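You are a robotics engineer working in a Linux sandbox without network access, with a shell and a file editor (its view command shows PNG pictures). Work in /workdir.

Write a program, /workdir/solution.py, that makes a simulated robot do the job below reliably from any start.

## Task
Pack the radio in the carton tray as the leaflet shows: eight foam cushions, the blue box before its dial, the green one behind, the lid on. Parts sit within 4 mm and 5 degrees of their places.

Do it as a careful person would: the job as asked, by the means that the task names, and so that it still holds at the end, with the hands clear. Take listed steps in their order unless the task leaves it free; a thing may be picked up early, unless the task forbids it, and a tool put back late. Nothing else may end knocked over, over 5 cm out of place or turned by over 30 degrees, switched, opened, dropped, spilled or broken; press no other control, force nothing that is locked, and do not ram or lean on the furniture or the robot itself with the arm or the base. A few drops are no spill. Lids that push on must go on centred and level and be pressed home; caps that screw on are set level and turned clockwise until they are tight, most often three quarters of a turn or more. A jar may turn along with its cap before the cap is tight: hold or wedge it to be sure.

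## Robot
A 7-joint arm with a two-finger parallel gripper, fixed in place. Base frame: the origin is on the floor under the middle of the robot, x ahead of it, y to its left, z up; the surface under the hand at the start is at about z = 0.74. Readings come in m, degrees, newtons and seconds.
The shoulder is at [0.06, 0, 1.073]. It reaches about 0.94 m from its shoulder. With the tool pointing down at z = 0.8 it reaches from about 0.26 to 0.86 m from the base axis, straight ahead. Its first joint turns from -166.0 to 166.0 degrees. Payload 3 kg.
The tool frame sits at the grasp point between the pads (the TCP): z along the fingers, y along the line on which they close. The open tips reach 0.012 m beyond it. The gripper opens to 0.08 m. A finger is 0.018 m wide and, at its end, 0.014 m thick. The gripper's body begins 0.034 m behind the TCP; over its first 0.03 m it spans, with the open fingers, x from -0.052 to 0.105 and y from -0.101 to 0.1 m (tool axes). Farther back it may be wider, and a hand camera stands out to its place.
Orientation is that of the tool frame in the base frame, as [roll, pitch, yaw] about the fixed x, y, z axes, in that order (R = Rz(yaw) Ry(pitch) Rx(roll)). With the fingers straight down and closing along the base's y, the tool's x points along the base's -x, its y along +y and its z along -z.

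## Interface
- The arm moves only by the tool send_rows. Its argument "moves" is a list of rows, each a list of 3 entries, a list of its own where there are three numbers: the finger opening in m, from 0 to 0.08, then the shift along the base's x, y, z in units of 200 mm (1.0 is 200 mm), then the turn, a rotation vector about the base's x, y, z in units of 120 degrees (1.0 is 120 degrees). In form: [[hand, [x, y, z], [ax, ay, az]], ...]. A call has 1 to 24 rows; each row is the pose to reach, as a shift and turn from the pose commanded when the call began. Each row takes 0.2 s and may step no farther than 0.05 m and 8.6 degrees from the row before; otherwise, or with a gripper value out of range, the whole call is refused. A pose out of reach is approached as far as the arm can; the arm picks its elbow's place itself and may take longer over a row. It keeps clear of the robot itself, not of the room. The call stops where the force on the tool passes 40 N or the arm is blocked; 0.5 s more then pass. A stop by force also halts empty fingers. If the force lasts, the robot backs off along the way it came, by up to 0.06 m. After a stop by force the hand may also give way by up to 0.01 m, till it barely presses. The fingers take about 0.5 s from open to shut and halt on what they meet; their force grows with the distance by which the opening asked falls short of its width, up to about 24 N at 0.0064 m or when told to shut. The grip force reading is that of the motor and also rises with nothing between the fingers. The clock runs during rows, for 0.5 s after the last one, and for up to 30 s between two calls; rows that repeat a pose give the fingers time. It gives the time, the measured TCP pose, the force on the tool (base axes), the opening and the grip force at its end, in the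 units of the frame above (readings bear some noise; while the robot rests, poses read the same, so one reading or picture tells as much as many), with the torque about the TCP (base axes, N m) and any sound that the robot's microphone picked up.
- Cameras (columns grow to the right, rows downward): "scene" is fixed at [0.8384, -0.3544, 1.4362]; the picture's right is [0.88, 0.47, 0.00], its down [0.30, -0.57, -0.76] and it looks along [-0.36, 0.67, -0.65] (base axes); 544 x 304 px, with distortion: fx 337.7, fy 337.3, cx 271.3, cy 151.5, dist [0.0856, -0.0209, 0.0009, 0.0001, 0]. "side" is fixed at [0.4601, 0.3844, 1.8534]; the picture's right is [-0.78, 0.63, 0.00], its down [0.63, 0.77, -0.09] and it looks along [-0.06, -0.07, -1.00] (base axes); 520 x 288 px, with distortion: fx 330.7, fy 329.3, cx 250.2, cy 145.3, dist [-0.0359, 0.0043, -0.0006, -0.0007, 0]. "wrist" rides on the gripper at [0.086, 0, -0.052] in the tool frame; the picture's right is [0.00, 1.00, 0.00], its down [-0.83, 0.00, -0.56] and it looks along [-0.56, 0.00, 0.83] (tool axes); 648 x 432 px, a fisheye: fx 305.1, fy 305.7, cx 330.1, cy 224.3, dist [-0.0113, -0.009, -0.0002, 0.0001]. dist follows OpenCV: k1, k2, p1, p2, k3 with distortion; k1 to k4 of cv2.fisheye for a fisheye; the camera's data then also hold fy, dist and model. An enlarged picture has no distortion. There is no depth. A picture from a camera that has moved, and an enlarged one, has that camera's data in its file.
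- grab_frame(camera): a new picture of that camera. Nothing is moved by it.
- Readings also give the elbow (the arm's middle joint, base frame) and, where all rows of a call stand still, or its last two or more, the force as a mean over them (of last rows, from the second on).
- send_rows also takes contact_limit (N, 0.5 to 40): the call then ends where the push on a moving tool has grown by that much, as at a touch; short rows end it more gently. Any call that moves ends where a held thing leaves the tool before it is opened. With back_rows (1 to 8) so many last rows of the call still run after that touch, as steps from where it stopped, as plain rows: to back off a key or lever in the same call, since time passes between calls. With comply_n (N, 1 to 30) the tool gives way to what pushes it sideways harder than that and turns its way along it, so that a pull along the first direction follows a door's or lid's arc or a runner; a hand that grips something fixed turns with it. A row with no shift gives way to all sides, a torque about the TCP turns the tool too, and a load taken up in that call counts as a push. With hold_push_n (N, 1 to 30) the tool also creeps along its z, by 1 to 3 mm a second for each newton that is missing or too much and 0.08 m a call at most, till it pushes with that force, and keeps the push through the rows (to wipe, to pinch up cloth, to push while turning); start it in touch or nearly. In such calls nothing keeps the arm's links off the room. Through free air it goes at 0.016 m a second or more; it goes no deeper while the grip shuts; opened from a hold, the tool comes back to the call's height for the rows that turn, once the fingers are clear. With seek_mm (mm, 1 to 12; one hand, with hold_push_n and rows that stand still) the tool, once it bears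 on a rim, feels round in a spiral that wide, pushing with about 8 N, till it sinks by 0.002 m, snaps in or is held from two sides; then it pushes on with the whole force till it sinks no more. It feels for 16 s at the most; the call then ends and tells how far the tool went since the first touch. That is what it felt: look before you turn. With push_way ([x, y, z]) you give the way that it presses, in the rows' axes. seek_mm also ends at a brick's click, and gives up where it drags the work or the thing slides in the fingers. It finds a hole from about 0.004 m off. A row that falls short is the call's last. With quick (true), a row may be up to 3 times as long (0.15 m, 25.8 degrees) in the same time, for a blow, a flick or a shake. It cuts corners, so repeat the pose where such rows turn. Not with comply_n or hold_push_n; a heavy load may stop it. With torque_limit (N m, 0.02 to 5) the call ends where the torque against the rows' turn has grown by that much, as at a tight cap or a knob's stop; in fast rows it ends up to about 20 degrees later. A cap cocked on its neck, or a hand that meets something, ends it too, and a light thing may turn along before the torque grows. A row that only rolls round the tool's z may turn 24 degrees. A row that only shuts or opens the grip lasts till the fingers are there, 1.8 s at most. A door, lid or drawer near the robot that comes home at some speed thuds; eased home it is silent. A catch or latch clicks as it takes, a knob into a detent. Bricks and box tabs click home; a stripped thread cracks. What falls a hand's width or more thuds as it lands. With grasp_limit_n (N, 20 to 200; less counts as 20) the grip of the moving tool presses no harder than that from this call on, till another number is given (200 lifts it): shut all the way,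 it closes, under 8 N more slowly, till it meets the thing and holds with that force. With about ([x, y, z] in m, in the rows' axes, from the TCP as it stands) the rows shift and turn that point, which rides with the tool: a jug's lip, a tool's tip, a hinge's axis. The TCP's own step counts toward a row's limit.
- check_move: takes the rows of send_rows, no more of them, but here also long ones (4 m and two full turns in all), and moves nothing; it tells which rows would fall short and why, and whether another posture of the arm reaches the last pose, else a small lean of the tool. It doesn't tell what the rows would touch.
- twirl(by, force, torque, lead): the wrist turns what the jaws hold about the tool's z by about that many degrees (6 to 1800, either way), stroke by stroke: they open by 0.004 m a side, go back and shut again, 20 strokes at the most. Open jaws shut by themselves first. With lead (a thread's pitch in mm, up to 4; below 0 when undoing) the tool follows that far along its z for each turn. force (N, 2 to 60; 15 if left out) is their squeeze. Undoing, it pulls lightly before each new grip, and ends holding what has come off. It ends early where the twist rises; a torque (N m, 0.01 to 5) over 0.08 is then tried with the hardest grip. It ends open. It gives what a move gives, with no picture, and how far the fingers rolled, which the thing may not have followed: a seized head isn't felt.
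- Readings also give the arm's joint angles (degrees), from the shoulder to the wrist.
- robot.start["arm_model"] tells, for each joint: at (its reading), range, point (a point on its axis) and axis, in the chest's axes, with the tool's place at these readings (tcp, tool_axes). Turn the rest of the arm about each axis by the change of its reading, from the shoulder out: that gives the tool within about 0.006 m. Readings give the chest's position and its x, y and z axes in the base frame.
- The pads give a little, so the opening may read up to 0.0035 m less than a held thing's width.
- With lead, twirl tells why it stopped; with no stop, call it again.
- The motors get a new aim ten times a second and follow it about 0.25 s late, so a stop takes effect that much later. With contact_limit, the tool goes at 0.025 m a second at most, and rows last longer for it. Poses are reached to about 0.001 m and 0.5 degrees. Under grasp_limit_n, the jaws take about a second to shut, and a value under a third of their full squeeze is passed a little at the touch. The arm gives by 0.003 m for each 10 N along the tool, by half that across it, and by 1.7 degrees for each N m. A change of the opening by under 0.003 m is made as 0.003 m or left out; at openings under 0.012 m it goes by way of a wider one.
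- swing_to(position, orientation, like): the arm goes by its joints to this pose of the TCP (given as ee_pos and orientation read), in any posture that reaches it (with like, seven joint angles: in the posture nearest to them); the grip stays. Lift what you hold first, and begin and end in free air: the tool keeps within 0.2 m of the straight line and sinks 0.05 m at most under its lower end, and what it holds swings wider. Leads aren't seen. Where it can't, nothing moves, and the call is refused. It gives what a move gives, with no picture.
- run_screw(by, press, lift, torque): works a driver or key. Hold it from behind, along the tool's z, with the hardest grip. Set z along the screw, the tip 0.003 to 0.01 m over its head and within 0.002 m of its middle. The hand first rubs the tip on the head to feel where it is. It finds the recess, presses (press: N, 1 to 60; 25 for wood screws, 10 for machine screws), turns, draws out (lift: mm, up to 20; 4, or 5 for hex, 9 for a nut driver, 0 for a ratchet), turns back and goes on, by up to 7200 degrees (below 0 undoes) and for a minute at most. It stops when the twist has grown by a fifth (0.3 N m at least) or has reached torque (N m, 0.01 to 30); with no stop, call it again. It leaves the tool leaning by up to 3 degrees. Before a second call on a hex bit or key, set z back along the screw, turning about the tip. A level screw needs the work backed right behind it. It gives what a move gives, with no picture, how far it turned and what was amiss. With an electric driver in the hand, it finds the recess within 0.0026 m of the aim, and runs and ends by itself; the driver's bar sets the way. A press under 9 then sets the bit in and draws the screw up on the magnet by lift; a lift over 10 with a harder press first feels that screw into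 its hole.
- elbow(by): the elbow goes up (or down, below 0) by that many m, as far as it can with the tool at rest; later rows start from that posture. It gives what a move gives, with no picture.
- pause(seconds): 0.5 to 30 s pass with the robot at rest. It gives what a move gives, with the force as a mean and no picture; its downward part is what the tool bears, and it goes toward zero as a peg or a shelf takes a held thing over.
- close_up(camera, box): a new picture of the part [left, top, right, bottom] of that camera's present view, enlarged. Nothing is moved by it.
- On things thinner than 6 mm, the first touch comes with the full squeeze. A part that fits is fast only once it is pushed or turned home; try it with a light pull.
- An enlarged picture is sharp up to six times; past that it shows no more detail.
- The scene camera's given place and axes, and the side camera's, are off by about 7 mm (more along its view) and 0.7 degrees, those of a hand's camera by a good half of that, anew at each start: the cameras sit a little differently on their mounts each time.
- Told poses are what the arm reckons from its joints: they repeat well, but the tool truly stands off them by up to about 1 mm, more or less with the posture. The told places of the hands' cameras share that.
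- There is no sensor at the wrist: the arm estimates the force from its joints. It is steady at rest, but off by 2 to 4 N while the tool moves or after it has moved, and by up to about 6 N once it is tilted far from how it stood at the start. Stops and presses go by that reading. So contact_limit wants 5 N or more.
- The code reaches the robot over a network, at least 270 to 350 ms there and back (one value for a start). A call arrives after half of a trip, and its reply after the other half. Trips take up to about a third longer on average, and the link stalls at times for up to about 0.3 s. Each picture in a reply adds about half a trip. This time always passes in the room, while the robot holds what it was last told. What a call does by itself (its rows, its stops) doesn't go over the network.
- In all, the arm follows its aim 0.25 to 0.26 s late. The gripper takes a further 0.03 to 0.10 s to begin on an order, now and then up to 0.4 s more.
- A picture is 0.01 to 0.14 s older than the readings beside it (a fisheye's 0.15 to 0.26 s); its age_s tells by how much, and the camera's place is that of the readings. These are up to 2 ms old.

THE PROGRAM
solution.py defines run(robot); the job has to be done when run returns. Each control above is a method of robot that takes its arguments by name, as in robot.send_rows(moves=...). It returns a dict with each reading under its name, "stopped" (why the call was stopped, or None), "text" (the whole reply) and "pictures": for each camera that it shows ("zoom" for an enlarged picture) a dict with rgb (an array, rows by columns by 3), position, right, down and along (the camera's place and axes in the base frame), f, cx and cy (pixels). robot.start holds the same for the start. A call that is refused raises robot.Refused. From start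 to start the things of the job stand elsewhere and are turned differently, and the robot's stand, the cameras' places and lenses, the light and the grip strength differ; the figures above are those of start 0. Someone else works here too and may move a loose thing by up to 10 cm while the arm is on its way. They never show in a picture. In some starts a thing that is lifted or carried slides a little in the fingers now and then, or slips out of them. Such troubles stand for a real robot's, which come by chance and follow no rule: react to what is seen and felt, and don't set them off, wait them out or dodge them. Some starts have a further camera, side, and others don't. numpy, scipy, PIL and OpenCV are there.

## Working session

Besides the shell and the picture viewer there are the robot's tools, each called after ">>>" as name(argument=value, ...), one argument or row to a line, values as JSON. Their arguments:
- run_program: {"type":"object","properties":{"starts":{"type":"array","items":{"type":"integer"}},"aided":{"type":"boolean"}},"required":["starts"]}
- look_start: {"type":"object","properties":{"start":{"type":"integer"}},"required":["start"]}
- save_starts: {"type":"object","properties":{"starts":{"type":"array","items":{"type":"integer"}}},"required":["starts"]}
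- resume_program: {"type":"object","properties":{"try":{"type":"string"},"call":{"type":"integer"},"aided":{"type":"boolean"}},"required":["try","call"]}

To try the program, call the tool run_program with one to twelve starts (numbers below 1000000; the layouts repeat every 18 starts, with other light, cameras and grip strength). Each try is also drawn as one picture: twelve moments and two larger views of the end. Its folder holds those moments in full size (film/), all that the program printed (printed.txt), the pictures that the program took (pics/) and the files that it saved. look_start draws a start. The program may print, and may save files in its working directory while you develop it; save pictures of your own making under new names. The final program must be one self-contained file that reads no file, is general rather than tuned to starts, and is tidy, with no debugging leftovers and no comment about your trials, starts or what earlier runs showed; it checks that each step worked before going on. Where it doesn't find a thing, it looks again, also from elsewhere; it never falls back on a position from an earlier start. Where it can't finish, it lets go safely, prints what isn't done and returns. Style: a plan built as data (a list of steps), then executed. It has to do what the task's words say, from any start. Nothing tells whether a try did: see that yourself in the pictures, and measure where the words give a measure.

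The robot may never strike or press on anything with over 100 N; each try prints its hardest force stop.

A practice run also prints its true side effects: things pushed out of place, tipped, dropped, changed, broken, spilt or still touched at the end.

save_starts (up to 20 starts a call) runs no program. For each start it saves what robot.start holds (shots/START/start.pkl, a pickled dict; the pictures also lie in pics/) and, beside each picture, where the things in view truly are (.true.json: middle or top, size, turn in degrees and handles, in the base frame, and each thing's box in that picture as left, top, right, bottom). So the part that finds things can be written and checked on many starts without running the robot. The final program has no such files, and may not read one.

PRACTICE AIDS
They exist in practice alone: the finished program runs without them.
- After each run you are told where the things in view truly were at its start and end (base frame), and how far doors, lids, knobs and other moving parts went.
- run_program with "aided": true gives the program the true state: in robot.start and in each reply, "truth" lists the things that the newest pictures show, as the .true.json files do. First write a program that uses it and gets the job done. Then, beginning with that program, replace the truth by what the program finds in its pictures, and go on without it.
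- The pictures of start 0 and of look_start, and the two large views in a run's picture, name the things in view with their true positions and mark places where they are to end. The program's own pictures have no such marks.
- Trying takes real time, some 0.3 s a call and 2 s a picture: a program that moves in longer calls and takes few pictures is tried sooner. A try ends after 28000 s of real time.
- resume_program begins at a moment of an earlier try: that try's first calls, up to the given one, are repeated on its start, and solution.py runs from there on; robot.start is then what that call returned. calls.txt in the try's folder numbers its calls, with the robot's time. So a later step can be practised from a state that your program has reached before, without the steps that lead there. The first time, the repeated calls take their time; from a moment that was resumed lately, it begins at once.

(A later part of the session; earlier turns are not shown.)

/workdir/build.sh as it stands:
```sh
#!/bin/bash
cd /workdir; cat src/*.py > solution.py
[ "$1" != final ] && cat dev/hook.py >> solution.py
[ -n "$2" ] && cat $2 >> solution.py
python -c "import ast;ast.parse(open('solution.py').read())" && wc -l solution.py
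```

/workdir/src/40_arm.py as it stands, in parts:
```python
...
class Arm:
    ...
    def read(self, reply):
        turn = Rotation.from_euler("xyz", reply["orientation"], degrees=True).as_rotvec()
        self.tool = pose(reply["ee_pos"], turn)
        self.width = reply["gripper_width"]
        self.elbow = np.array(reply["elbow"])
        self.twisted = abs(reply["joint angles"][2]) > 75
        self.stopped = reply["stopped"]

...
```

```bash
cd /workdir && cat src/60_steps.py
```

```text
# ---------------------------------------------------------------- picking and placing

# In millimetres and degrees in the part's frame: where the fingertips go and their heading, the width that they
# meet and their opening beside it, and the offset from the seat to which the part is lowered. A cushion goes down
# aside of its seat and is then slid home. A box that is held deep slides the last bit between the fingers.
Hold = namedtuple("Hold", "tips heading width opening offset", defaults=[None])
HOLDS = {
    LOW_CAP: [Hold((10, -19, 38), 0, 18, 32, (3.5, 0, -1.5)), Hold((-19, 10, 38), 90, 18, 32, (0, 3.5, -1.5))],
    HIGH_CAP: [Hold((2, 0, 41), 0, 56, 68, (-3.5, -8.5, 1.5)), Hold((0, 2, 41), 90, 56, 68, (-8.5, -3.5, 1.5))],
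    RADIO: [Hold((0, 0, 93), 0, 16, 34, (0, 0, -1.5))],
    LID: [Hold((0, 0, 30), 0, 16.5, 36, (0, 0, -3))],
    **dict.fromkeys(BOXES, [Hold((0, 0, 97), 0, 15, 27, (0, 0, 13)), Hold((0, 0, 111), 0, 15, 27, (0, 0, -1))]),
    **dict.fromkeys(LYING[::2], [Hold((0, 0, 1.5), 90, 76, 80)]),
    **dict.fromkeys(LYING[1::2], [Hold((0, 0, 52), 90, 15, 36)]),
}
# Holds on an edge, by which a part that has fallen over is stood up again.
EDGE_HOLDS = {
    LOW_CAP: [Hold((-19, 0, 32), 0, 56, 68), Hold((0, -19, 32), 90, 56, 68)],
    HIGH_CAP: [Hold((19, 0, 32), 0, 56, 68), Hold((0, 19, 32), 90, 56, 68), Hold((-19, 0, 32), 0, 56, 68)],
    **dict.fromkeys(BOXES, [Hold((0, 9, 85), 90, 76, 80), Hold((26, 0, 92), 0, 15, 36)]),
}
PITCHES = np.arange(-35, 36, 5) * DEG
EDGE_PITCHES = np.arange(-65, 66, 5) * DEG
LIGHT_GRIP, FULL_GRIP = 20, 200
PUSH_GAP = 8 * MM
MOST_TUCKS = 4
# The lid goes on with one corner dipped well outside of its cushion, and is drawn back against that cushion before
# the other corners follow. For each point of that way: the lid's offset from its seat in millimetres, towards that
# corner along both sides and up, and its share of the dip.
HOOKING = [(3.5, 50, 1), (3.5, 25.3, 1), (-3, 25.3, 1), (-2.7, 9, 0), (0, 4, 0)]
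DIP = np.array([7.8, 5.8, 0]) * DEG

# A seat's place is x, y, z and yaw on its base part; on the way down, the robot looks at each of the heights.
Seat = namedtuple("Seat", "shape base place heights")
# A way to take a part as that shape: the shape's pose in the part's frame, and the tool's pose in the shape's.
Choice = namedtuple("Choice", "shape stance hold grip")


def grip_pose(hold, flip, pitch):
    """The tool's pose in the part's frame, with the fingertips' lowest edge where the hold has it."""
    rise = 12 * MM * np.cos(pitch) + 9 * MM * abs(np.sin(pitch))
    return tool_at(np.multiply(hold.tips, MM) + (0, 0, rise), hold.heading * DEG + flip, pitch)


def backed_off(tool, distance):
    """The pose from which the tool comes down as steeply as it can without its pads sweeping sideways."""
    return pose(distance * unit(np.array([0, 0, 1]) - tool[2, 1] * tool[:3, 1])) @ tool


def awkwardness(tools):
    """In degrees of lean; a wrist turned far and an arm that is nearly straight count as well."""
    return sum((lean_of(tool) + abs(wrist_turn(tool) + 30 * DEG) / 20) / DEG
               + max(norm(wrist_of(tool)[0] - SHOULDER) - 0.68, 0) / MM for tool in tools)


def has_room(tool, hold, obstacles):
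    """Whether the hand can come down there; it doesn't lean far out beyond the parts, where other things stand."""
    overhang = -tool[:2, 2] @ unit(tool[:2, 3] - SHOULDER[:2])
    return (overhang < 0.6 and all(reachable(raised(tool, height)) for height in (0, 0.14))
            and is_clear([tool], hold.opening * MM, obstacles, 1.5 * MM, 0.5 * MM))


def ways_to_take(part, shape, others, holds=HOLDS, pitches=PITCHES):
    """The ways in which the hand can take the part where it is, counting it as that shape."""
    options = itertools.product(stances(part, shape), holds.get(shape, []), (0, np.pi), pitches)
    for stance, hold, flip, pitch in options:
        grip = grip_pose(hold, flip, pitch)
        if has_room(stance @ grip, hold, [part, *others]):
            yield Choice(shape, inv(part.pose) @ stance, hold, grip)


def ways_to_lift(part, shape, others):
    """The usual ways to take the part as that shape or, if there are none, those by an edge."""
    return list(ways_to_take(part, shape, others)) or list(ways_to_take(part, shape, others, EDGE_HOLDS, EDGE_PITCHES))


def ways_to_press(part, others):
    """Poses of the tool with its shut fingers on top of the part, towards the corner that is nearest to the robot."""
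    corner = min(apply(part.pose, corners_of(part.shape.body)), key=lambda corner: norm(corner - SHOULDER))
    point = corner + 0.3 * (apply(part.pose, (0, 0, part.shape.size[2])) - corner)
    for turn, pitch in itertools.product(range(0, 360, 15), range(-45, 46, 15)):
        tool = grip_pose(Hold(point / MM, 0, 0, 0), turn * DEG, pitch * DEG)
        if (reachable(tool) and is_clear([raised(tool, -4 * MM)], 0, others, 3 * MM, 0)
                and is_clear([raised(tool, 4 * MM)], 0, [part], 0, 0)):
            yield tool


def ways_to_push(part, way, depth, obstacles, turns=(0, 180)):
    """Poses of the tool with its shut fingers a gap behind the part, their tips at most that deep under its top."""
    height = max(part.top - depth, part.outline[:, 2].min() + 4 * MM) + 12 * MM
    for lean, turn in itertools.product((0, 10 * DEG, 20 * DEG, 30 * DEG), turns):
        tool = tool_at((*part.middle[:2], height), np.arctan2(way[1], way[0]) + turn * DEG)
        tool[:3, :3] = pose(turn=lean * towards(bearing(part.middle) - 90 * DEG))[:3, :3] @ tool[:3, :3]
        fingers = apply(tool, finger_points(0))
        outline = part.outline[part.outline[:, 2] > fingers[:, 2].min() - 4 * MM]
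        overlap = np.max(fingers[fingers[:, 2] < part.top] @ way) - np.min(outline @ way)
        tool = pose(-(overlap + PUSH_GAP) * way) @ tool
        if reachable(raised(tool, HOVER)) and reachable(tool) and is_clear([tool], 0, obstacles, 2 * MM, 2 * MM):
            yield tool


def way_to(part, places, others):
    """The least awkward way to take the part and one of the places, the earlier the better, to set it down at."""
    choices = ways_to_lift(part, places[0].shape, others) if places else []
    costs = [awkwardness([part.pose @ choice.stance @ choice.grip]) for choice in choices]
    options = [(cost + lean_of(choice.grip) / DEG + rank / 4, choice, new)
               for cost, choice in zip(costs, choices) for rank, new in enumerate(places)]
    options.sort(key=lambda option: option[0])
    return next(((choice, new) for _, choice, new in options if has_room(new.pose @ choice.grip, choice.hold, others)),
                None)


class Packer:
    def __init__(self, robot, shapes):
        self.scene = Scene(robot, shapes)
        self.arm = self.scene.arm
        self.seated = {}
        self.tucks = Counter()
        self.dial_known = False
        self.set_aside = None

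    def packed(self, shape):
        return next(part for part in self.scene.pack if part.shape is shape)

    def seat_pose(self, seat, offset=(0, 0, 0)):
        x, y, z, yaw = seat.place
        return self.packed(seat.base).pose @ upright(x * MM, y * MM, z * MM, yaw * DEG) @ pose(np.multiply(offset, MM))

    def is_in_the_way(self, part):
        """Whether the loose part lies on the pack, or is a big one that lies aslant on something."""
        return self.scene.is_on_pack(part) or part.shape in (RADIO, LID) and lean_of(part.pose) > 6 * DEG

    def choose(self, part, seat, others):
        """The deepest and most upright way to take the part with which the hand can also seat it, if any."""
        def ends(choice):
            return part.pose @ choice.stance @ choice.grip, self.seat_pose(seat, choice.hold.offset) @ choice.grip

        choices = sorted(ways_to_take(part, seat.shape, others),
                         key=lambda choice: (choice.hold.tips[2], awkwardness(ends(choice))))
        return next((choice for choice in choices if has_room(ends(choice)[1], choice.hold, others)), None)

    def free_places(self, shape, others):
        """Parts of that shape as they could stand where others have stood, far from the table's edge first."""
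        places = [old for old in self.scene.places if old.shape in (RADIO, LID, *CAPS)]
        for old in sorted(places, key=lambda old: -self.scene.depth(old.middle)):
            for turn in np.arange(0, 360, 30) * DEG:
                new = Part(shape, old.pose @ upright(0, 0, 0, turn))
                if old.spans(new.outline, 12 * MM).all() and not touches(new.outline, others, 7 * MM, 0):
                    yield new

    def transfer(self, part, choice, new):
        if self.pick(part, choice):
            self.set_down(new.pose)

    def rearrange(self, part, seat):
        """Brings a part that can't go to the seat from where it is, or as it lies, a step closer to that."""
        others = self.scene.obstacles(part)
        goals = [new for new in self.free_places(seat.shape, others) if self.choose(new, seat, others)]
        way = way_to(part, goals, others)
        if not way and ways_to_lift(part, part.shape, others):
            stopovers = (new for new in self.free_places(part.shape, others) if way_to(new, goals, others))
            way = way_to(part, list(itertools.islice(stopovers, 12)), others)
        if way:
            self.transfer(part, *way)
        elif not (part.shape.size[2] < 30 * MM and self.drag(part, others) or self.push(part, others)):
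            raise Trouble(f"the {part.shape.name} can't be gripped where it is")

    def shoves(self, part, others):
        """Shifts over free table after which the hand could take the part: short ones, towards the robot first."""
        headings = bearing(part.middle) + np.pi + np.array(sorted(range(-180, 180, 15), key=abs)) * DEG
        grips = (HOLDS, [0]), (HOLDS, PITCHES[1::3]), (EDGE_HOLDS, EDGE_PITCHES[1::3])
        for grip, distance, heading in itertools.product(grips, (0.04, 0.07, 0.1, 0.14), headings):
            shift = distance * towards(heading)
            new, = moved([part], pose(shift))
            if (self.scene.depth(new.middle) >= min(self.scene.depth(part.middle), 0)
                    and not any(touches(part.outline + share * shift, others, share * 8 * MM, 0) for share in (0.5, 1))
                    and any(ways_to_take(new, new.shape, others, *grip))):
                yield shift

    def drag(self, part, others):
        """Draws a part that is out of reach into the open with the fingertips on its top. Tells if there was a way."""
        tools = sorted(ways_to_press(part, others), key=lambda tool: awkwardness([tool]))
        for shift, tool in ((shift, tool) for shift in self.shoves(part, others) for tool in tools):
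            end = raised(pose(shift) @ tool, -4 * MM)
            if reachable(end) and is_clear([end], 0, others, 3 * MM, 0):
                self.arm.opening = 0
                if self.scene.travel(raised(tool, 0.025)):
                    self.arm.move(raised(tool, -10 * MM), touch=6)
                    self.arm.wipe(shift, push=7)
                    part.pose = pose(shift) @ part.pose
                self.arm.move(raised(self.arm.aim, HOVER))
                return True
        return False

    def push(self, part, others):
        """Pushes a part into the open from behind. Tells if there was a way."""
        for shift in self.shoves(part, others):
            tools = ways_to_push(part, unit(shift), 0.036, [part, *others], range(0, 360, 45))
            for tool in sorted(tools, key=lambda tool: awkwardness([tool])):
                end = pose(shift + PUSH_GAP * unit(shift)) @ tool
                if reachable(end) and is_clear(waypoints(tool, end, 0.02), 0, others, 3 * MM, 2 * MM):
                    self.arm.opening = 0
                    if self.scene.travel(raised(tool, HOVER)) and self.arm.move(tool, touch=6):
                        self.arm.move(end, touch=15)
                        part.pose = pose(self.arm.tool[:3, 3] - tool[:3, 3] - PUSH_GAP * unit(shift)) @ part.pose
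                    self.arm.move(raised(pose(-PUSH_GAP / 2 * unit(shift)) @ self.arm.aim, HOVER), step=0.02)
                    return True
        return False

    def pick(self, part, choice):
        """Takes a last look from just over the part, grips and lifts it. Tells whether it is held."""
        scene, arm, hold = self.scene, self.arm, choice.hold
        arm.opening = hold.opening * MM
        if not scene.travel(backed_off(part.pose @ choice.stance @ choice.grip, HOVER)):
            return False
        found = fit(scene.look(), [part], scene.standing(part), CLOSELY)
        if found.edges < GOOD_SCORE:
            return False
        part.pose = found.parts[0].pose
        taken = Part(choice.shape, part.pose @ choice.stance)
        grasp = taken.pose @ choice.grip
        if arm.move(backed_off(grasp, HOVER - 5 * MM)) and arm.move(grasp, touch=8):
            arm.set_fingers(0, grasp_limit_n=LIGHT_GRIP if part.shape in BOXES + LYING else FULL_GRIP)
            if 0.35 < arm.width / MM / hold.width < 1.2:
                scene.take(part, taken, hold.width * MM)
                arm.move(raised(arm.aim, 0.035), step=0.012)
                return True
        arm.set_fingers(hold.opening * MM)
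        arm.move(backed_off(arm.aim, HOVER))
        return False

    def hook_on(self, seat):
        """Takes the held lid down over the cushions, its nearest corner first. Tells whether nothing caught."""
        x, y, _ = np.sign(apply(inv(self.seat_pose(seat)), SHOULDER))
        for aside, height, share in HOOKING:
            place = self.seat_pose(seat, (aside * x, aside * y, height)) @ pose(turn=share * DIP * (-y, x, 0))
            self.arm.move(place @ self.scene.grip, touch=10)
            if self.arm.tool[2, 3] > (place @ self.scene.grip)[2, 3] + 3 * MM:
                return False
        return True

    def lower(self, seat, hold):
        """Takes the held part down to its seat, looking at it and at the pack on the way. Tells if it got there."""
        scene, arm = self.scene, self.arm
        *aside, bottom = hold.offset

        def tool_for(height):
            return self.seat_pose(seat, (*aside, height)) @ scene.grip

        scene.carry(tool_for(seat.heights[0]))
        for height, next_height in zip(seat.heights, (*seat.heights[1:], bottom)):
            views = scene.look()
            if not scene.see_held(views):
                break
            if seat.shape is LID:
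                lined_up = self.hook_on(seat)
            else:
                lined_up = scene.see_group(views, scene.pack, (UNMOVED, LEVEL)) and arm.move(tool_for(height))
            if not (lined_up and arm.move(tool_for(next_height), touch=6)):
                break
        if arm.tool[2, 3] < tool_for(bottom + (7 if seat.shape is LID else 10))[2, 3]:
            return True
        arm.move(raised(arm.aim, tool_for(seat.heights[0])[2, 3] - arm.aim[2, 3]), step=0.02)
        return False

    def settle(self, seat, hold):
        """Brings the lowered part home and eases the grip."""
        scene, arm = self.scene, self.arm

        def tool_for(along, across):
            tool = self.seat_pose(seat, (across, along, 0) if hold.heading else (along, across, 0)) @ scene.grip
            return raised(tool, arm.aim[2, 3] - tool[2, 3])

        arm.loaded = False
        if seat.shape is LOW_CAP:
            arm.move(tool_for(-2, -2), step=0.002)
        elif seat.shape is HIGH_CAP:
            # The wall's inner face, 10 mm from the middle, is kept at the radio while the foam swells.
            widths = np.linspace(arm.width / MM, 48, 7)
            tools = [tool_for(-0.5, -10 * (1 - width / hold.width)) for width in widths]
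            arm.move(tools[0], step=0.001)
            arm.send(np.repeat(tools[1:], 4, axis=0), np.repeat(widths[1:] * MM, 4))
            arm.move(tool_for(2.5, -1.4), step=0.001)
            arm.send([arm.aim] * 12, np.repeat([52, 56, 62], 4) * MM)
            arm.move(tool_for(2.5, 3.8), tool_for(2.5, 0), step=0.001)
        elif seat.shape in BOXES:
            arm.send([arm.aim] * 5, [(hold.width + 2) * MM] * 5)

    def set_down(self, place):
        scene, arm = self.scene, self.arm
        scene.carry(raised(place @ scene.grip, HOVER))
        scene.see_held(scene.look())
        arm.move(raised(place @ scene.grip, HOVER / 2))
        arm.move(raised(place @ scene.grip, TABLE_Z - BOARD_Z - 2 * MM), touch=6)
        self.set_aside = scene.let_go()
        scene.loose.append(self.set_aside)

    def put_back(self, hold):
        """Sets the held part down on the nearest free place that the hand can take it to."""
        scene, others = self.scene, self.scene.obstacles()
        places = [new.pose for new in self.free_places(scene.held.shape, others)
                  if has_room(new.pose @ scene.grip, hold, others)]
        if not places:
            raise Trouble(f"there is no place to put the {scene.held.shape.name}")
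        self.set_down(min(places, key=lambda place: norm(place @ scene.grip - self.arm.aim)))

    def seat_error(self, part, seat):
        """How far the part is off the seat, as a share of what is allowed."""
        errors = [inv(self.seat_pose(seat)) @ stance for stance in stances(part, seat.shape)]
        return min([max(norm(error[:3, 3]) / (3 * MM), norm(turn_of(error)) / (3.5 * DEG)) for error in errors])

    def is_seated(self, seat, views):
        """Whether the part is seen on its seat, or is hidden. A cushion seen very near its seat counts as on it."""
        part = self.seated[seat]
        others = self.scene.standing(part)
        if judge(views, [part], others).count < 60:
            return True
        found = fit_warily(views, [part], others, (CLOSELY, LEVEL), part.pose)
        if found.score < 0.45 or self.seat_error(found.parts[0], seat) > 1:
            return False
        part.pose = levelled(found.parts[0].pose, part.pose[2, 3])
        if part.shape in CAPS and self.seat_error(part, seat) < 0.3:
            part.pose = self.seat_pose(seat)
        return True

    def review(self):
        """Looks over the pack. A part that isn't on its seat counts as loose again, as does one that covers it."""
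        scene = self.scene
        self.arm.opening = WIDE_OPEN
        views = scene.see_pack(pitch=-30 if scene.pack[-1].shape is LID else -10)
        if self.dial_known:
            scene.see_group(views, [part for part in scene.pack if part.shape in (RADIO, HIGH_CAP)], (CLOSELY, LEVEL))
        seats = [seat for seat in self.seated if seat.base is (RADIO if self.dial_known else TRAY)]
        lost = [seat for seat in seats if not self.is_seated(seat, views) and not self.is_seated(
            seat, scene.look_round(self.seated[seat].middle, 0.22, yaw_of(self.seated[seat].pose), (-30, -15, 0)))]
        for seat in seats:
            if seat in lost or lost and seat.shape in (RADIO, LID):
                scene.pack.remove(self.seated[seat])
                scene.loose.append(self.seated.pop(seat))

    def take_off(self, part):
        """Takes a loose part that lies on the pack away to a free place."""
        part = self.scene.inspect(part)
        if part:
            others = self.scene.obstacles(part)
            way = way_to(part, list(self.free_places(part.shape, others)), others)
            if not way:
                raise Trouble(f"the {part.shape.name} can't be taken off the pack")
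            self.transfer(part, *way)

    def next_part(self, seat):
        """The part for the seat: best one at it, in the way, the right way up, just set aside, free, or near."""
        def order(part):
            merits = (self.seat_error(part, seat) < 3, self.is_in_the_way(part), part.shape is seat.shape,
                      part is self.set_aside, any(ways_to_take(part, part.shape, self.scene.obstacles(part))))
            return [not merit for merit in merits] + [norm(part.middle - self.seat_pose(seat)[:3, 3])]

        return self.scene.locate(seat.shape.name, order)

    def note_seated(self, seat):
        self.seated[seat] = Part(seat.shape, self.seat_pose(seat))
        self.scene.pack.append(self.seated[seat])

    def fill(self, seat):
        part = self.next_part(seat)
        if not part:
            return
        if self.seat_error(part, seat) < 0.8:
            self.scene.loose.remove(part)
            self.note_seated(seat)
        elif self.seat_error(part, seat) < 3 and self.proud_sides(part, seat):
            self.push_home(part, seat)
        elif not (choice := self.choose(part, seat, self.scene.obstacles(part))):
            self.rearrange(part, seat)
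        elif self.pick(part, choice):
            if any(self.lower(seat, choice.hold) for _ in range(1 if seat.shape is LID else 2)):
                self.settle(seat, choice.hold)
                self.scene.let_go()
                self.note_seated(seat)
            else:
                self.put_back(choice.hold)

    def pack(self, seat):
        """One try at filling the seat, or at clearing the way to it, and a look at what came of it."""
        scene = self.scene
        strays = [part for part in scene.loose if self.is_in_the_way(part) and part.shape.name != seat.shape.name]
        try:
            if strays:
                self.take_off(max(strays, key=lambda part: part.middle[2]))
            else:
                self.fill(seat)
        except Dropped:
            last_place = scene.let_go().middle
            scene.find_pack()
            scene.search_round(last_place, [Part(seat.shape, self.seat_pose(seat))])
        self.review()

    def proud_sides(self, part, seat):
        """How far a high cushion stands out where the lid would catch on it, and the way to push it back."""
        frame = self.seat_pose(seat)
        distances = -28 * MM - apply(inv(frame), part.outline)[:, :2].min(axis=0)
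        return [(distance, way) for distance, way in zip(distances, frame[:3, :2].T)
                if distance > 1.5 * MM and seat.shape is HIGH_CAP and self.tucks[seat] < MOST_TUCKS]

    def proud_seats(self):
        return [seat for seat, part in self.seated.items() if self.proud_sides(part, seat)]

    def push_home(self, part, seat):
        """Pushes a high cushion up to the radio with the side of the shut fingers."""
        scene, arm = self.scene, self.arm
        distance, way = max(self.proud_sides(part, seat), key=lambda side: side[0])
        self.tucks[seat] += 1
        tools = list(ways_to_push(part, way, 0.02, scene.obstacles()))
        if not tools:
            return
        outside = min(tools, key=lambda tool: awkwardness([tool]))
        arm.opening = 0
        if scene.travel(raised(outside, 0.035)):
            if arm.move(outside, touch=6):
                arm.move(pose((PUSH_GAP + distance + 1.2 * MM) * way) @ outside, step=0.001)
                part.pose = self.seat_pose(seat)
            arm.move(outside, raised(outside, HOVER), step=0.01)

    def tuck(self):
        seat = self.proud_seats()[0]
        self.push_home(self.seated[seat], seat)
        self.review()

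    def find_tray(self):
        self.scene.begin()

    def find_dial(self):
        """Turns the radio's frame so that its dial, the long side that isn't red, faces along -y."""
        scene, radio = self.scene, self.packed(RADIO)
        panel = np.mgrid[-65:65:27j, -55.5:-55.5:1j, 45:80:8j].reshape(3, -1).T * MM
        sides = sorted((radio.pose @ upright(0, 0, 0, turn) for turn in (0, np.pi)),
                       key=lambda side: norm(apply(side, panel.mean(axis=0)) - SHOULDER))
        for distance, side in itertools.product((0.27, 0.22, 0.33), sides):
            points = apply(side, panel)
            headings = yaw_of(side) + np.array([90, 70, 110, 50, 130]) * DEG
            for view in scene.look_at(points.mean(axis=0), distance, headings, (-10, 0)):
                red_share = np.mean(hue_of(sample(view.balanced, view.project(points)))[:, 0] > 0.22)
                if fit([view], scene.pack, scene.loose, CLOSELY).score > GOOD_SCORE and not 0.08 < red_share < 0.3:
                    radio.pose = side @ upright(0, 0, 0, np.pi * (red_share > 0.08))
                    self.dial_known = True
                    return
        self.review()

    def has_tray(self):
        return bool(self.scene.pack)

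    def knows_dial(self):
        return self.dial_known

    def is_tight(self):
        return any(seat.shape is LID for seat in self.seated) or not self.proud_seats()

    def is_filled(self, seat):
        return seat in self.seated

    def withdraw(self):
        """Sets down what is still held, right where the hand is, and lifts the hand clear."""
        if self.scene.held:
            self.arm.loaded = False
            self.arm.move(raised(self.arm.aim, BOARD_Z + 10 * MM - self.arm.aim[2, 3]), touch=6)
            self.scene.let_go()
        self.arm.move(raised(self.arm.aim, max(1.0 - self.arm.aim[2, 3], 0)))


# ---------------------------------------------------------------- the plan

Step = namedtuple("Step", "name action check arguments", defaults=[()])
CORNERS = [(-1, -1, 0), (1, -1, 90), (1, 1, 180), (-1, 1, 270)]
MOST_TRIES = 10


def packing(name, *seat):
    return Step(name, Packer.pack, Packer.is_filled, (Seat(*seat),))


PLAN = [
    Step("find the tray", Packer.find_tray, Packer.has_tray),
    *[packing(f"low cushion {number}", LOW_CAP, TRAY, (71 * x, 46 * y, 3.7, yaw), (37,))
      for number, (x, y, yaw) in enumerate(CORNERS, 1)],
    packing("radio", RADIO, TRAY, (0, 0, 21.7, 0), (46,)),
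    Step("find the dial", Packer.find_dial, Packer.knows_dial),
    packing("blue box", BLUE_BOX, RADIO, (0, -64.5, -18, 0), (116, 38)),
    packing("green box", GREEN_BOX, RADIO, (0, 64.5, -18, 180), (116, 38)),
    *[packing(f"high cushion {number}", HIGH_CAP, RADIO, (70.1 * x, 45.1 * y, 52, yaw), (46,))
      for number, (x, y, yaw) in enumerate(CORNERS, 1)],
    Step("tuck in the cushions", Packer.tuck, Packer.is_tight),
    packing("lid", LID, RADIO, (0, 0, 85.5, 0), (50,)),
]


def run(robot):
    """Works at the first step that isn't done, again if its check fails or a later one undoes it."""
    packer = Packer(robot, [TRAY] + [seat.shape for step in PLAN for seat in step.arguments])
    tries = Counter()
    try:
        while left := [step for step in PLAN if not step.check(packer, *step.arguments)]:
            step = left[0]
            tries[step] += 1
            if tries[step] > MOST_TRIES:
                raise Trouble(f"the step '{step.name}' keeps failing")
            step.action(packer, *step.arguments)
    except (Trouble, robot.Refused) as trouble:
        print(f"Stopped because {trouble}. Not done:", ", ".join(step.name for step in left))
    packer.withdraw()
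```

```bash
cd /workdir && cat dev/hook.py && cat > dev/x7.py <<'EOF'
exec(open('/workdir/dev/rel2.py').read())
CYCLES=24; VARIANTS='FA'; PEEK=False
_S['override']={'high cushion 4':_exp}
EOF
./build.sh dev dev/x7.py
```

```text
# ======== development hooks
import time as _time, pickle as _pickle, traceback as _tb, sys as _sys
np.set_printoptions(precision=1, suppress=True, linewidth=200)
_LOG = open('log.txt', 'w'); _S = {'n': 0, 'truth': [], 'calls': 0, 't': 0, 'views': [], 'k': 0}
def _log(*a):
    print(f"[{_S['calls']} {_S['t']:.0f}s]", *a, file=_LOG, flush=True)
_KIND = {'shallow carton tray': 'tray', 'red table radio': 'radio', 'blue lead box': 'blue box', 'green aerial box': 'green box', 'carton lid with a handle': 'lid', 'foam cushion cap': 'cushion'}
_ALL = SHAPES + [RACK]
_NAMES = dict(zip(_ALL, 'tray radio lid low high blue green blueflat blueedge greenflat greenedge rack'.split())); _SH = {v: k for k, v in _NAMES.items()}
_short = _NAMES.get
def _pk(P): return [(_NAMES[p.shape], p.pose.copy()) for p in P]
def _up(L): return [Part(_SH[n], p) for n, p in L]
def _d(a, b):
    e = inv(b) @ a
    return f"{e[:3, 3] / MM}{turn_of(e) / DEG}"
def _vs(part, views):
    L = [x for v in views for x in v.rec['truth'] if _KIND.get(x['name']) == part.shape.name]
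    if not L or abs(np.linalg.det(part.pose) - 1) > 1e-3: return ''
    c = apply(part.pose, (0, 0, part.shape.blocks[:, 1, 2].max() / 2))
    x = min(L, key=lambda x: norm(c - x['centre']))
    return f"vs {(c - x['centre']) / MM} yaw {wrap(yaw_of(part.pose) - x['yaw'] * DEG, np.pi / 2) / DEG:.1f} tilt {lean_of(part.pose) / DEG:.1f}/{x['tilt']}"
class _Robot:
    def __init__(self, robot):
        self._r = robot; self.start = robot.start; self.Refused = robot.Refused
    def __getattr__(self, name):
        def call(**k):
            row = name == 'send_rows' and _S.get('meddle') and _S['meddle'](k)
            if row:
                w = min(_S['packer'].scene.grip_width + 0.012, 0.08); rows = [list(x) for x in k['moves'][:row + 1]]
                for x in rows[-2:]: x[0] = w
                self._r.send_rows(moves=rows); _S['calls'] += 1; k = dict(moves=[[w, [0, 0, 0], [0, 0, 0]]] * 2)
            r = getattr(self._r, name)(**k); _S['calls'] += 1
            if row: r['stopped'] = 'MEDDLE the held thing left the tool'
            pass; _S['t'] = r.get('t', _S['t'])
            if name == 'send_rows' and _S.get('film') and _S['film']():
                f = self._r.grab_frame(camera='wrist'); _S['calls'] += 1; _S.setdefault('frames', []).append((f"{_S['calls']} w{r['gripper_width'] * 1000:.1f} F{np.array(r['contact_force'])}", cv2.imencode('.png', f['pictures']['wrist']['rgb'])[1]))
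            if name == 'elbow' or (name == 'send_rows' and abs(r['joint angles'][2]) > 70): _log(name, 'JOINTS', r['joint angles'], r['elbow'])
            if 'out of reach' in r['text'] and name == 'send_rows': _log('SHORT', r['ee_pos'], [l for l in r['text'].split('\n') if 'out of reach' in l])
            if name == 'grab_frame': _S['truth'] = r.get('truth') or []
            elif r.get('stopped') or 'heard' in r['text'] or 'ound' in r['text']:
                _log('STOP', (r.get('stopped') or '').split(';')[0].replace('the force on the tool changed by as much as was asked','touch').replace('stopped in ',''), np.array(r['ee_pos']) * 1000, 'F', r['contact_force'], 'w', r['gripper_width'], *[l for l in r['text'].split('\n') if 'ound' in l or 'heard' in l])
            return r
        return call
_wrapm0 = Arm.read
def _read(self, reply):
    _wrapm0(self, reply); self.force = np.array(reply['contact_force'])
Arm.read = _read
_view_init = View.__init__
def _vi(self, picture, opening, mount, skew, gains=1):
    _view_init(self, picture, opening, mount, skew, gains); _S['n'] += 1; self.n = _S['n']; sc = _S.get('scene')
    self.rec = dict(n=self.n, call=_S['calls'], pic={k: v for k, v in picture.items() if k != 'rgb'}, png=cv2.imencode('.png', picture['rgb'])[1], opening=opening, mount=mount, skew=skew, gains=gains, truth=_S['truth'], fits=[], standing=_pk(sc.standing()) if sc else [], who=_sys._getframe(3).f_code.co_name)
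    _S['views'].append(self.rec)
View.__init__ = _vi
def _noting(name, skip):
    old = globals()[name]
    def new(views, parts, others, spread, *frame):
        f = old(views, parts, others, spread, *frame); fr = _sys._getframe(1)
        while fr.f_code.co_name.startswith('<'): fr = fr.f_back
        who = fr.f_code.co_name
        if who not in skip and views:
            parts = parts if isinstance(parts, list) else [parts]
            for v in views: v.rec['fits'].append(dict(who=who, parts=_pk(parts), others=_pk(others), spread=spread, frame=frame, found=_pk(f.parts), score=f.score, views=[v.n for v in views]))
            _log(f"  v{'+'.join(str(v.n) for v in views)} {who} {_short(f.parts[0].shape)}x{len(parts)} {f.score:.2f}/{f.count} moved", _d(f.parts[0].pose, parts[0].pose) if not frame else f"{f.change[:3] / MM}{f.change[3:6] / DEG}", _vs(f.parts[0], views))
        return f
    globals()[name] = new
_noting('fit', ('recognise', 'calibrate', 'fit_warily', 'find_pack')); _noting('recognise', ('discover', 'find_fallen')); _noting('fit_warily', ())
def _wrapm(cls, name, after, before=None):
    if not hasattr(cls, name): return
    old = getattr(cls, name)
    def new(self, *a, **k):
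        if before: before(self, *a)
        r = old(self, *a, **k)
        if after: after(self, r, *a)
        return r
    setattr(cls, name, new)
_wrapm(Scene, 'discover', lambda s, r, *a: _log('discover', len(s.loose), [(_short(p.shape), (p.middle * 1000).round().astype(int).tolist(), round(lean_of(p.pose) / DEG)) for p in s.loose[-2:]], 'missing', dict(s.missing())))
_wrapm(Scene, 'begin', lambda s, r: _log('skew', s.skew[:3, 3] / MM, turn_of(s.skew) / DEG, 'gains', s.gains * 100))
_wrapm(Arm, 'set_fingers', lambda s, r, o: (o and o != 0.048) or _log(f'fingers {o * 1000:.0f} -> {s.width * 1000:.1f} F {s.force}'))
_wrapm(Packer, 'choose', lambda s, r, part, seat, o: part in s.scene.loose and _log('CHOOSE', _short(part.shape), seat.place, r and (r.hold.tips, f"head {wrist_turn(part.pose @ r.stance @ r.grip) / DEG:.0f} pitch {np.arcsin(r.grip[2, 0]) / DEG:.0f}")))
_wrapm(Packer, 'is_seated', lambda s, r, seat, views: r or _log('SEATED False', _short(seat.shape), seat.place))
_wrapm(Packer, 'lower', lambda s, r, seat, hold: _log('lower', r, _d(s.arm.tool @ inv(s.scene.grip), s.seat_pose(seat, hold.offset)), s.arm.force))
for _m in ('drag', 'push'): _wrapm(Packer, _m, lambda s, r, p, o: _log('DRAGGED to', r, p.middle * 1000, f'lean {lean_of(s.arm.aim) / DEG:.0f}'), lambda s, p, o: _log('DRAGGED from', _short(p.shape), p.middle * 1000, f'tilt {lean_of(p.pose) / DEG:.0f}'))
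_wrapm(Packer, 'transfer', None, lambda s, p, c, new: _log('TRANSFER', _short(p.shape), (p.middle * 1000).round(), '->', _short(new.shape), f"lean {lean_of(p.pose @ c.stance @ c.grip) / DEG:.0f} head {wrist_turn(p.pose @ c.stance @ c.grip) / DEG:.0f}"))
_wrapm(Packer, 'set_down', None, lambda s, place: _log('SETDOWN', place[:3, 3] * 1000, f"lean {lean_of(place @ s.scene.grip) / DEG:.0f} head {wrist_turn(place @ s.scene.grip) / DEG:.0f}"))
_wrapm(Scene, 'find_pack', lambda s, r: _log('FINDPACK', s.pack[0].middle * 1000))
_wrapm(Packer, 'push_home', None, lambda s, p, seat: _log('PUSHHOME', seat.place[3], [round(d / MM, 1) for d, w in s.proud_sides(p, seat)], f'error {s.seat_error(p, seat):.1f}'))
def _err(s, r, *a):
    if _sys._getframe(2).f_code.co_name in ('lower', 'hook_on'): _log('  err', (s.tool[:3, 3] - a[-1][:3, 3]) / MM, turn_of(s.tool @ inv(a[-1])) / DEG, 'F', s.force)
_wrapm(Arm, 'move', _err)
def _near(s, r, place, *g):
    _log('NEAR', (place * 1000).round(), [(x['name'][:6], (np.array(x['centre']) * 1000).round().astype(int).tolist(), x['tilt']) for x in _S['truth'] if norm(np.array(x['centre'][:2]) - place[:2]) < 0.13 and 'board' not in x['name']])
_wrapm(Scene, 'search_round', _near)
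_wrapm(Scene, 'look', lambda s, r: _S.update(scene=s))
_SEATS = {st.arguments[0]: n for n, st in enumerate(PLAN) if st.arguments}
def _save(packer, name):
    sc = packer.scene; _S['k'] += 1
    _pickle.dump(dict(call=_S['calls'], mount=sc.mount, skew=sc.skew, loose=_pk(sc.loose), pack=_pk(sc.pack), racks={_NAMES[k]: v.pose for k, v in sc.racks.items()}, vacated=_pk(sc.places), dial=packer.dial_known, arm={k: v for k, v in vars(sc.arm).items() if k != 'robot'}, seated=[(_SEATS[s], sc.pack.index(p)) for s, p in packer.seated.items()]), open(f"state{_S['k']}.pkl", 'wb'))
    _log('STEP', _S['k'], name)
def _restore(packer, st):
    sc = packer.scene
    sc.mount, sc.skew, sc.loose, sc.pack, sc.racks, sc.places, packer.dial_known = st['mount'], st['skew'], _up(st['loose']), _up(st['pack']), {_SH[k]: Part(RACK, v) for k, v in st['racks'].items()}, _up(st['vacated']), st['dial']
    vars(sc.arm).update(st['arm']); sc.places = sc.places + [Part(p.shape, levelled(p.pose, BOARD_Z)) for p in sc.loose if len(sc.places) < 12]; packer.seated = {PLAN[n].arguments[0]: sc.pack[i] for n, i in st['seated']}
_wrapm(Packer, '__init__', lambda s, r, *a: (_S.update(packer=s), _S.get('resume') and (_restore(s, _S['resume']), _S.get('review') and s.review())))
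def _wrap_step(step):
    def action(packer, *a):
        _save(packer, step.name)
        if 'tuck' in step.name: _log('TUCK', [(seat.place[3], [round(d / MM, 1) for d, w in packer.proud_sides(packer.seated[seat], seat)]) for seat in packer.proud_seats()])
        if step.name == _S.get('until'): raise Trouble('dev stop')
        _S['step'] = step.name
        return _S.get('override', {}).get(step.name, step.action)(packer, *a)
    return step._replace(action=action)
PLAN = [_wrap_step(step) for step in PLAN]
def _score(robot):
    T = {}
    for cam in ('scene', 'wrist'):
        for x in robot.grab_frame(camera=cam).get('truth') or []: T[x['name'], tuple(np.round(x['centre'], 3))] = x
    T = list(T.values()); tray = [x for x in T if 'tray' in x['name']]
    if not tray: return
    tray = tray[0]; F = inv(upright(*tray['centre'][:2], 0, tray['yaw'] * DEG)); out = {}
    for x in T:
        n = _KIND.get(x['name']); c = apply(F, x['centre']) / MM
        if n in (None, 'tray'): continue
        if n == 'cushion': n = 'low' if c[2] < 800 else 'high'
        g = {'low': (71, 46, 771.7), 'high': (71, 46, 842), 'radio': (0, 0, 815), 'blue box': (0, 65, 803.7), 'green box': (0, 65, 803.7), 'lid': (0, 0, 872)}[n]
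        out.setdefault(n[:5], []).append(f"{norm(abs(c) - g):.1f}" + ('' if n == 'high' else f"/{abs(wrap(x['yaw'] - tray['yaw'], 90)):.0f}") + (f"T{x['tilt']}" if abs(wrap(x['tilt'], 90)) > 1 else ''))
    _log('SCORE', *[k + ' ' + ','.join(v) for k, v in out.items()])
def _dropper(chance, seed=0):
    st = dict(held=None, steps=set())
    def meddle(k):
        sc = _S['packer'].scene
        if 'rng' not in st: st['rng'] = np.random.default_rng(int(abs(sc.arm.tool[:3, 3]).sum() * 1e5) + seed)
        if sc.held is None or not sc.arm.loaded: return 0
        if sc.held is not st['held']:
            st.update(held=sc.held, n=0, go=_S['step'] not in st['steps'] and st['rng'].random() < chance.get(_S['step'].split()[0], 0), when=st['rng'].choice([2, 3])); st['steps'].add(_S['step'])
        st['n'] += 1
        if st['go'] and st['n'] == st['when']: return int(st['rng'].integers(1, max(len(k['moves']), 2)))
    return meddle
_run = run
def print(*a, file=None, **k):
    import builtins
    builtins.print(*a, file=file, **k)
    if file is None: _log('PRINT', *a)
def run(robot):
    t = _time.time()
    try:
        r = _Robot(robot)
        if robot.start['t'] > 1:
            _S['resume'] = min((_pickle.load(open(f, 'rb')) for f in ([RESUME] if isinstance(RESUME, str) else RESUME)), key=lambda st: norm(st['arm']['tool'][:3, 3] - robot.start['ee_pos'])); r.start = dict(robot.start, **r.grab_frame(camera='wrist'))
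        _run(r)
    except Exception: _tb.print_exc(file=_LOG); print(_tb.format_exc()[-300:])
    try: _score(robot)
    except Exception: _tb.print_exc(file=_LOG)
    _log('END real', round(_time.time() - t), 'cpu', round(_time.process_time()))
    _pickle.dump(_S.get('frames', []), open('frames.pkl', 'wb'))
    _pickle.dump(_S['views'], open('views.pkl', 'wb'))
1689 solution.py
```

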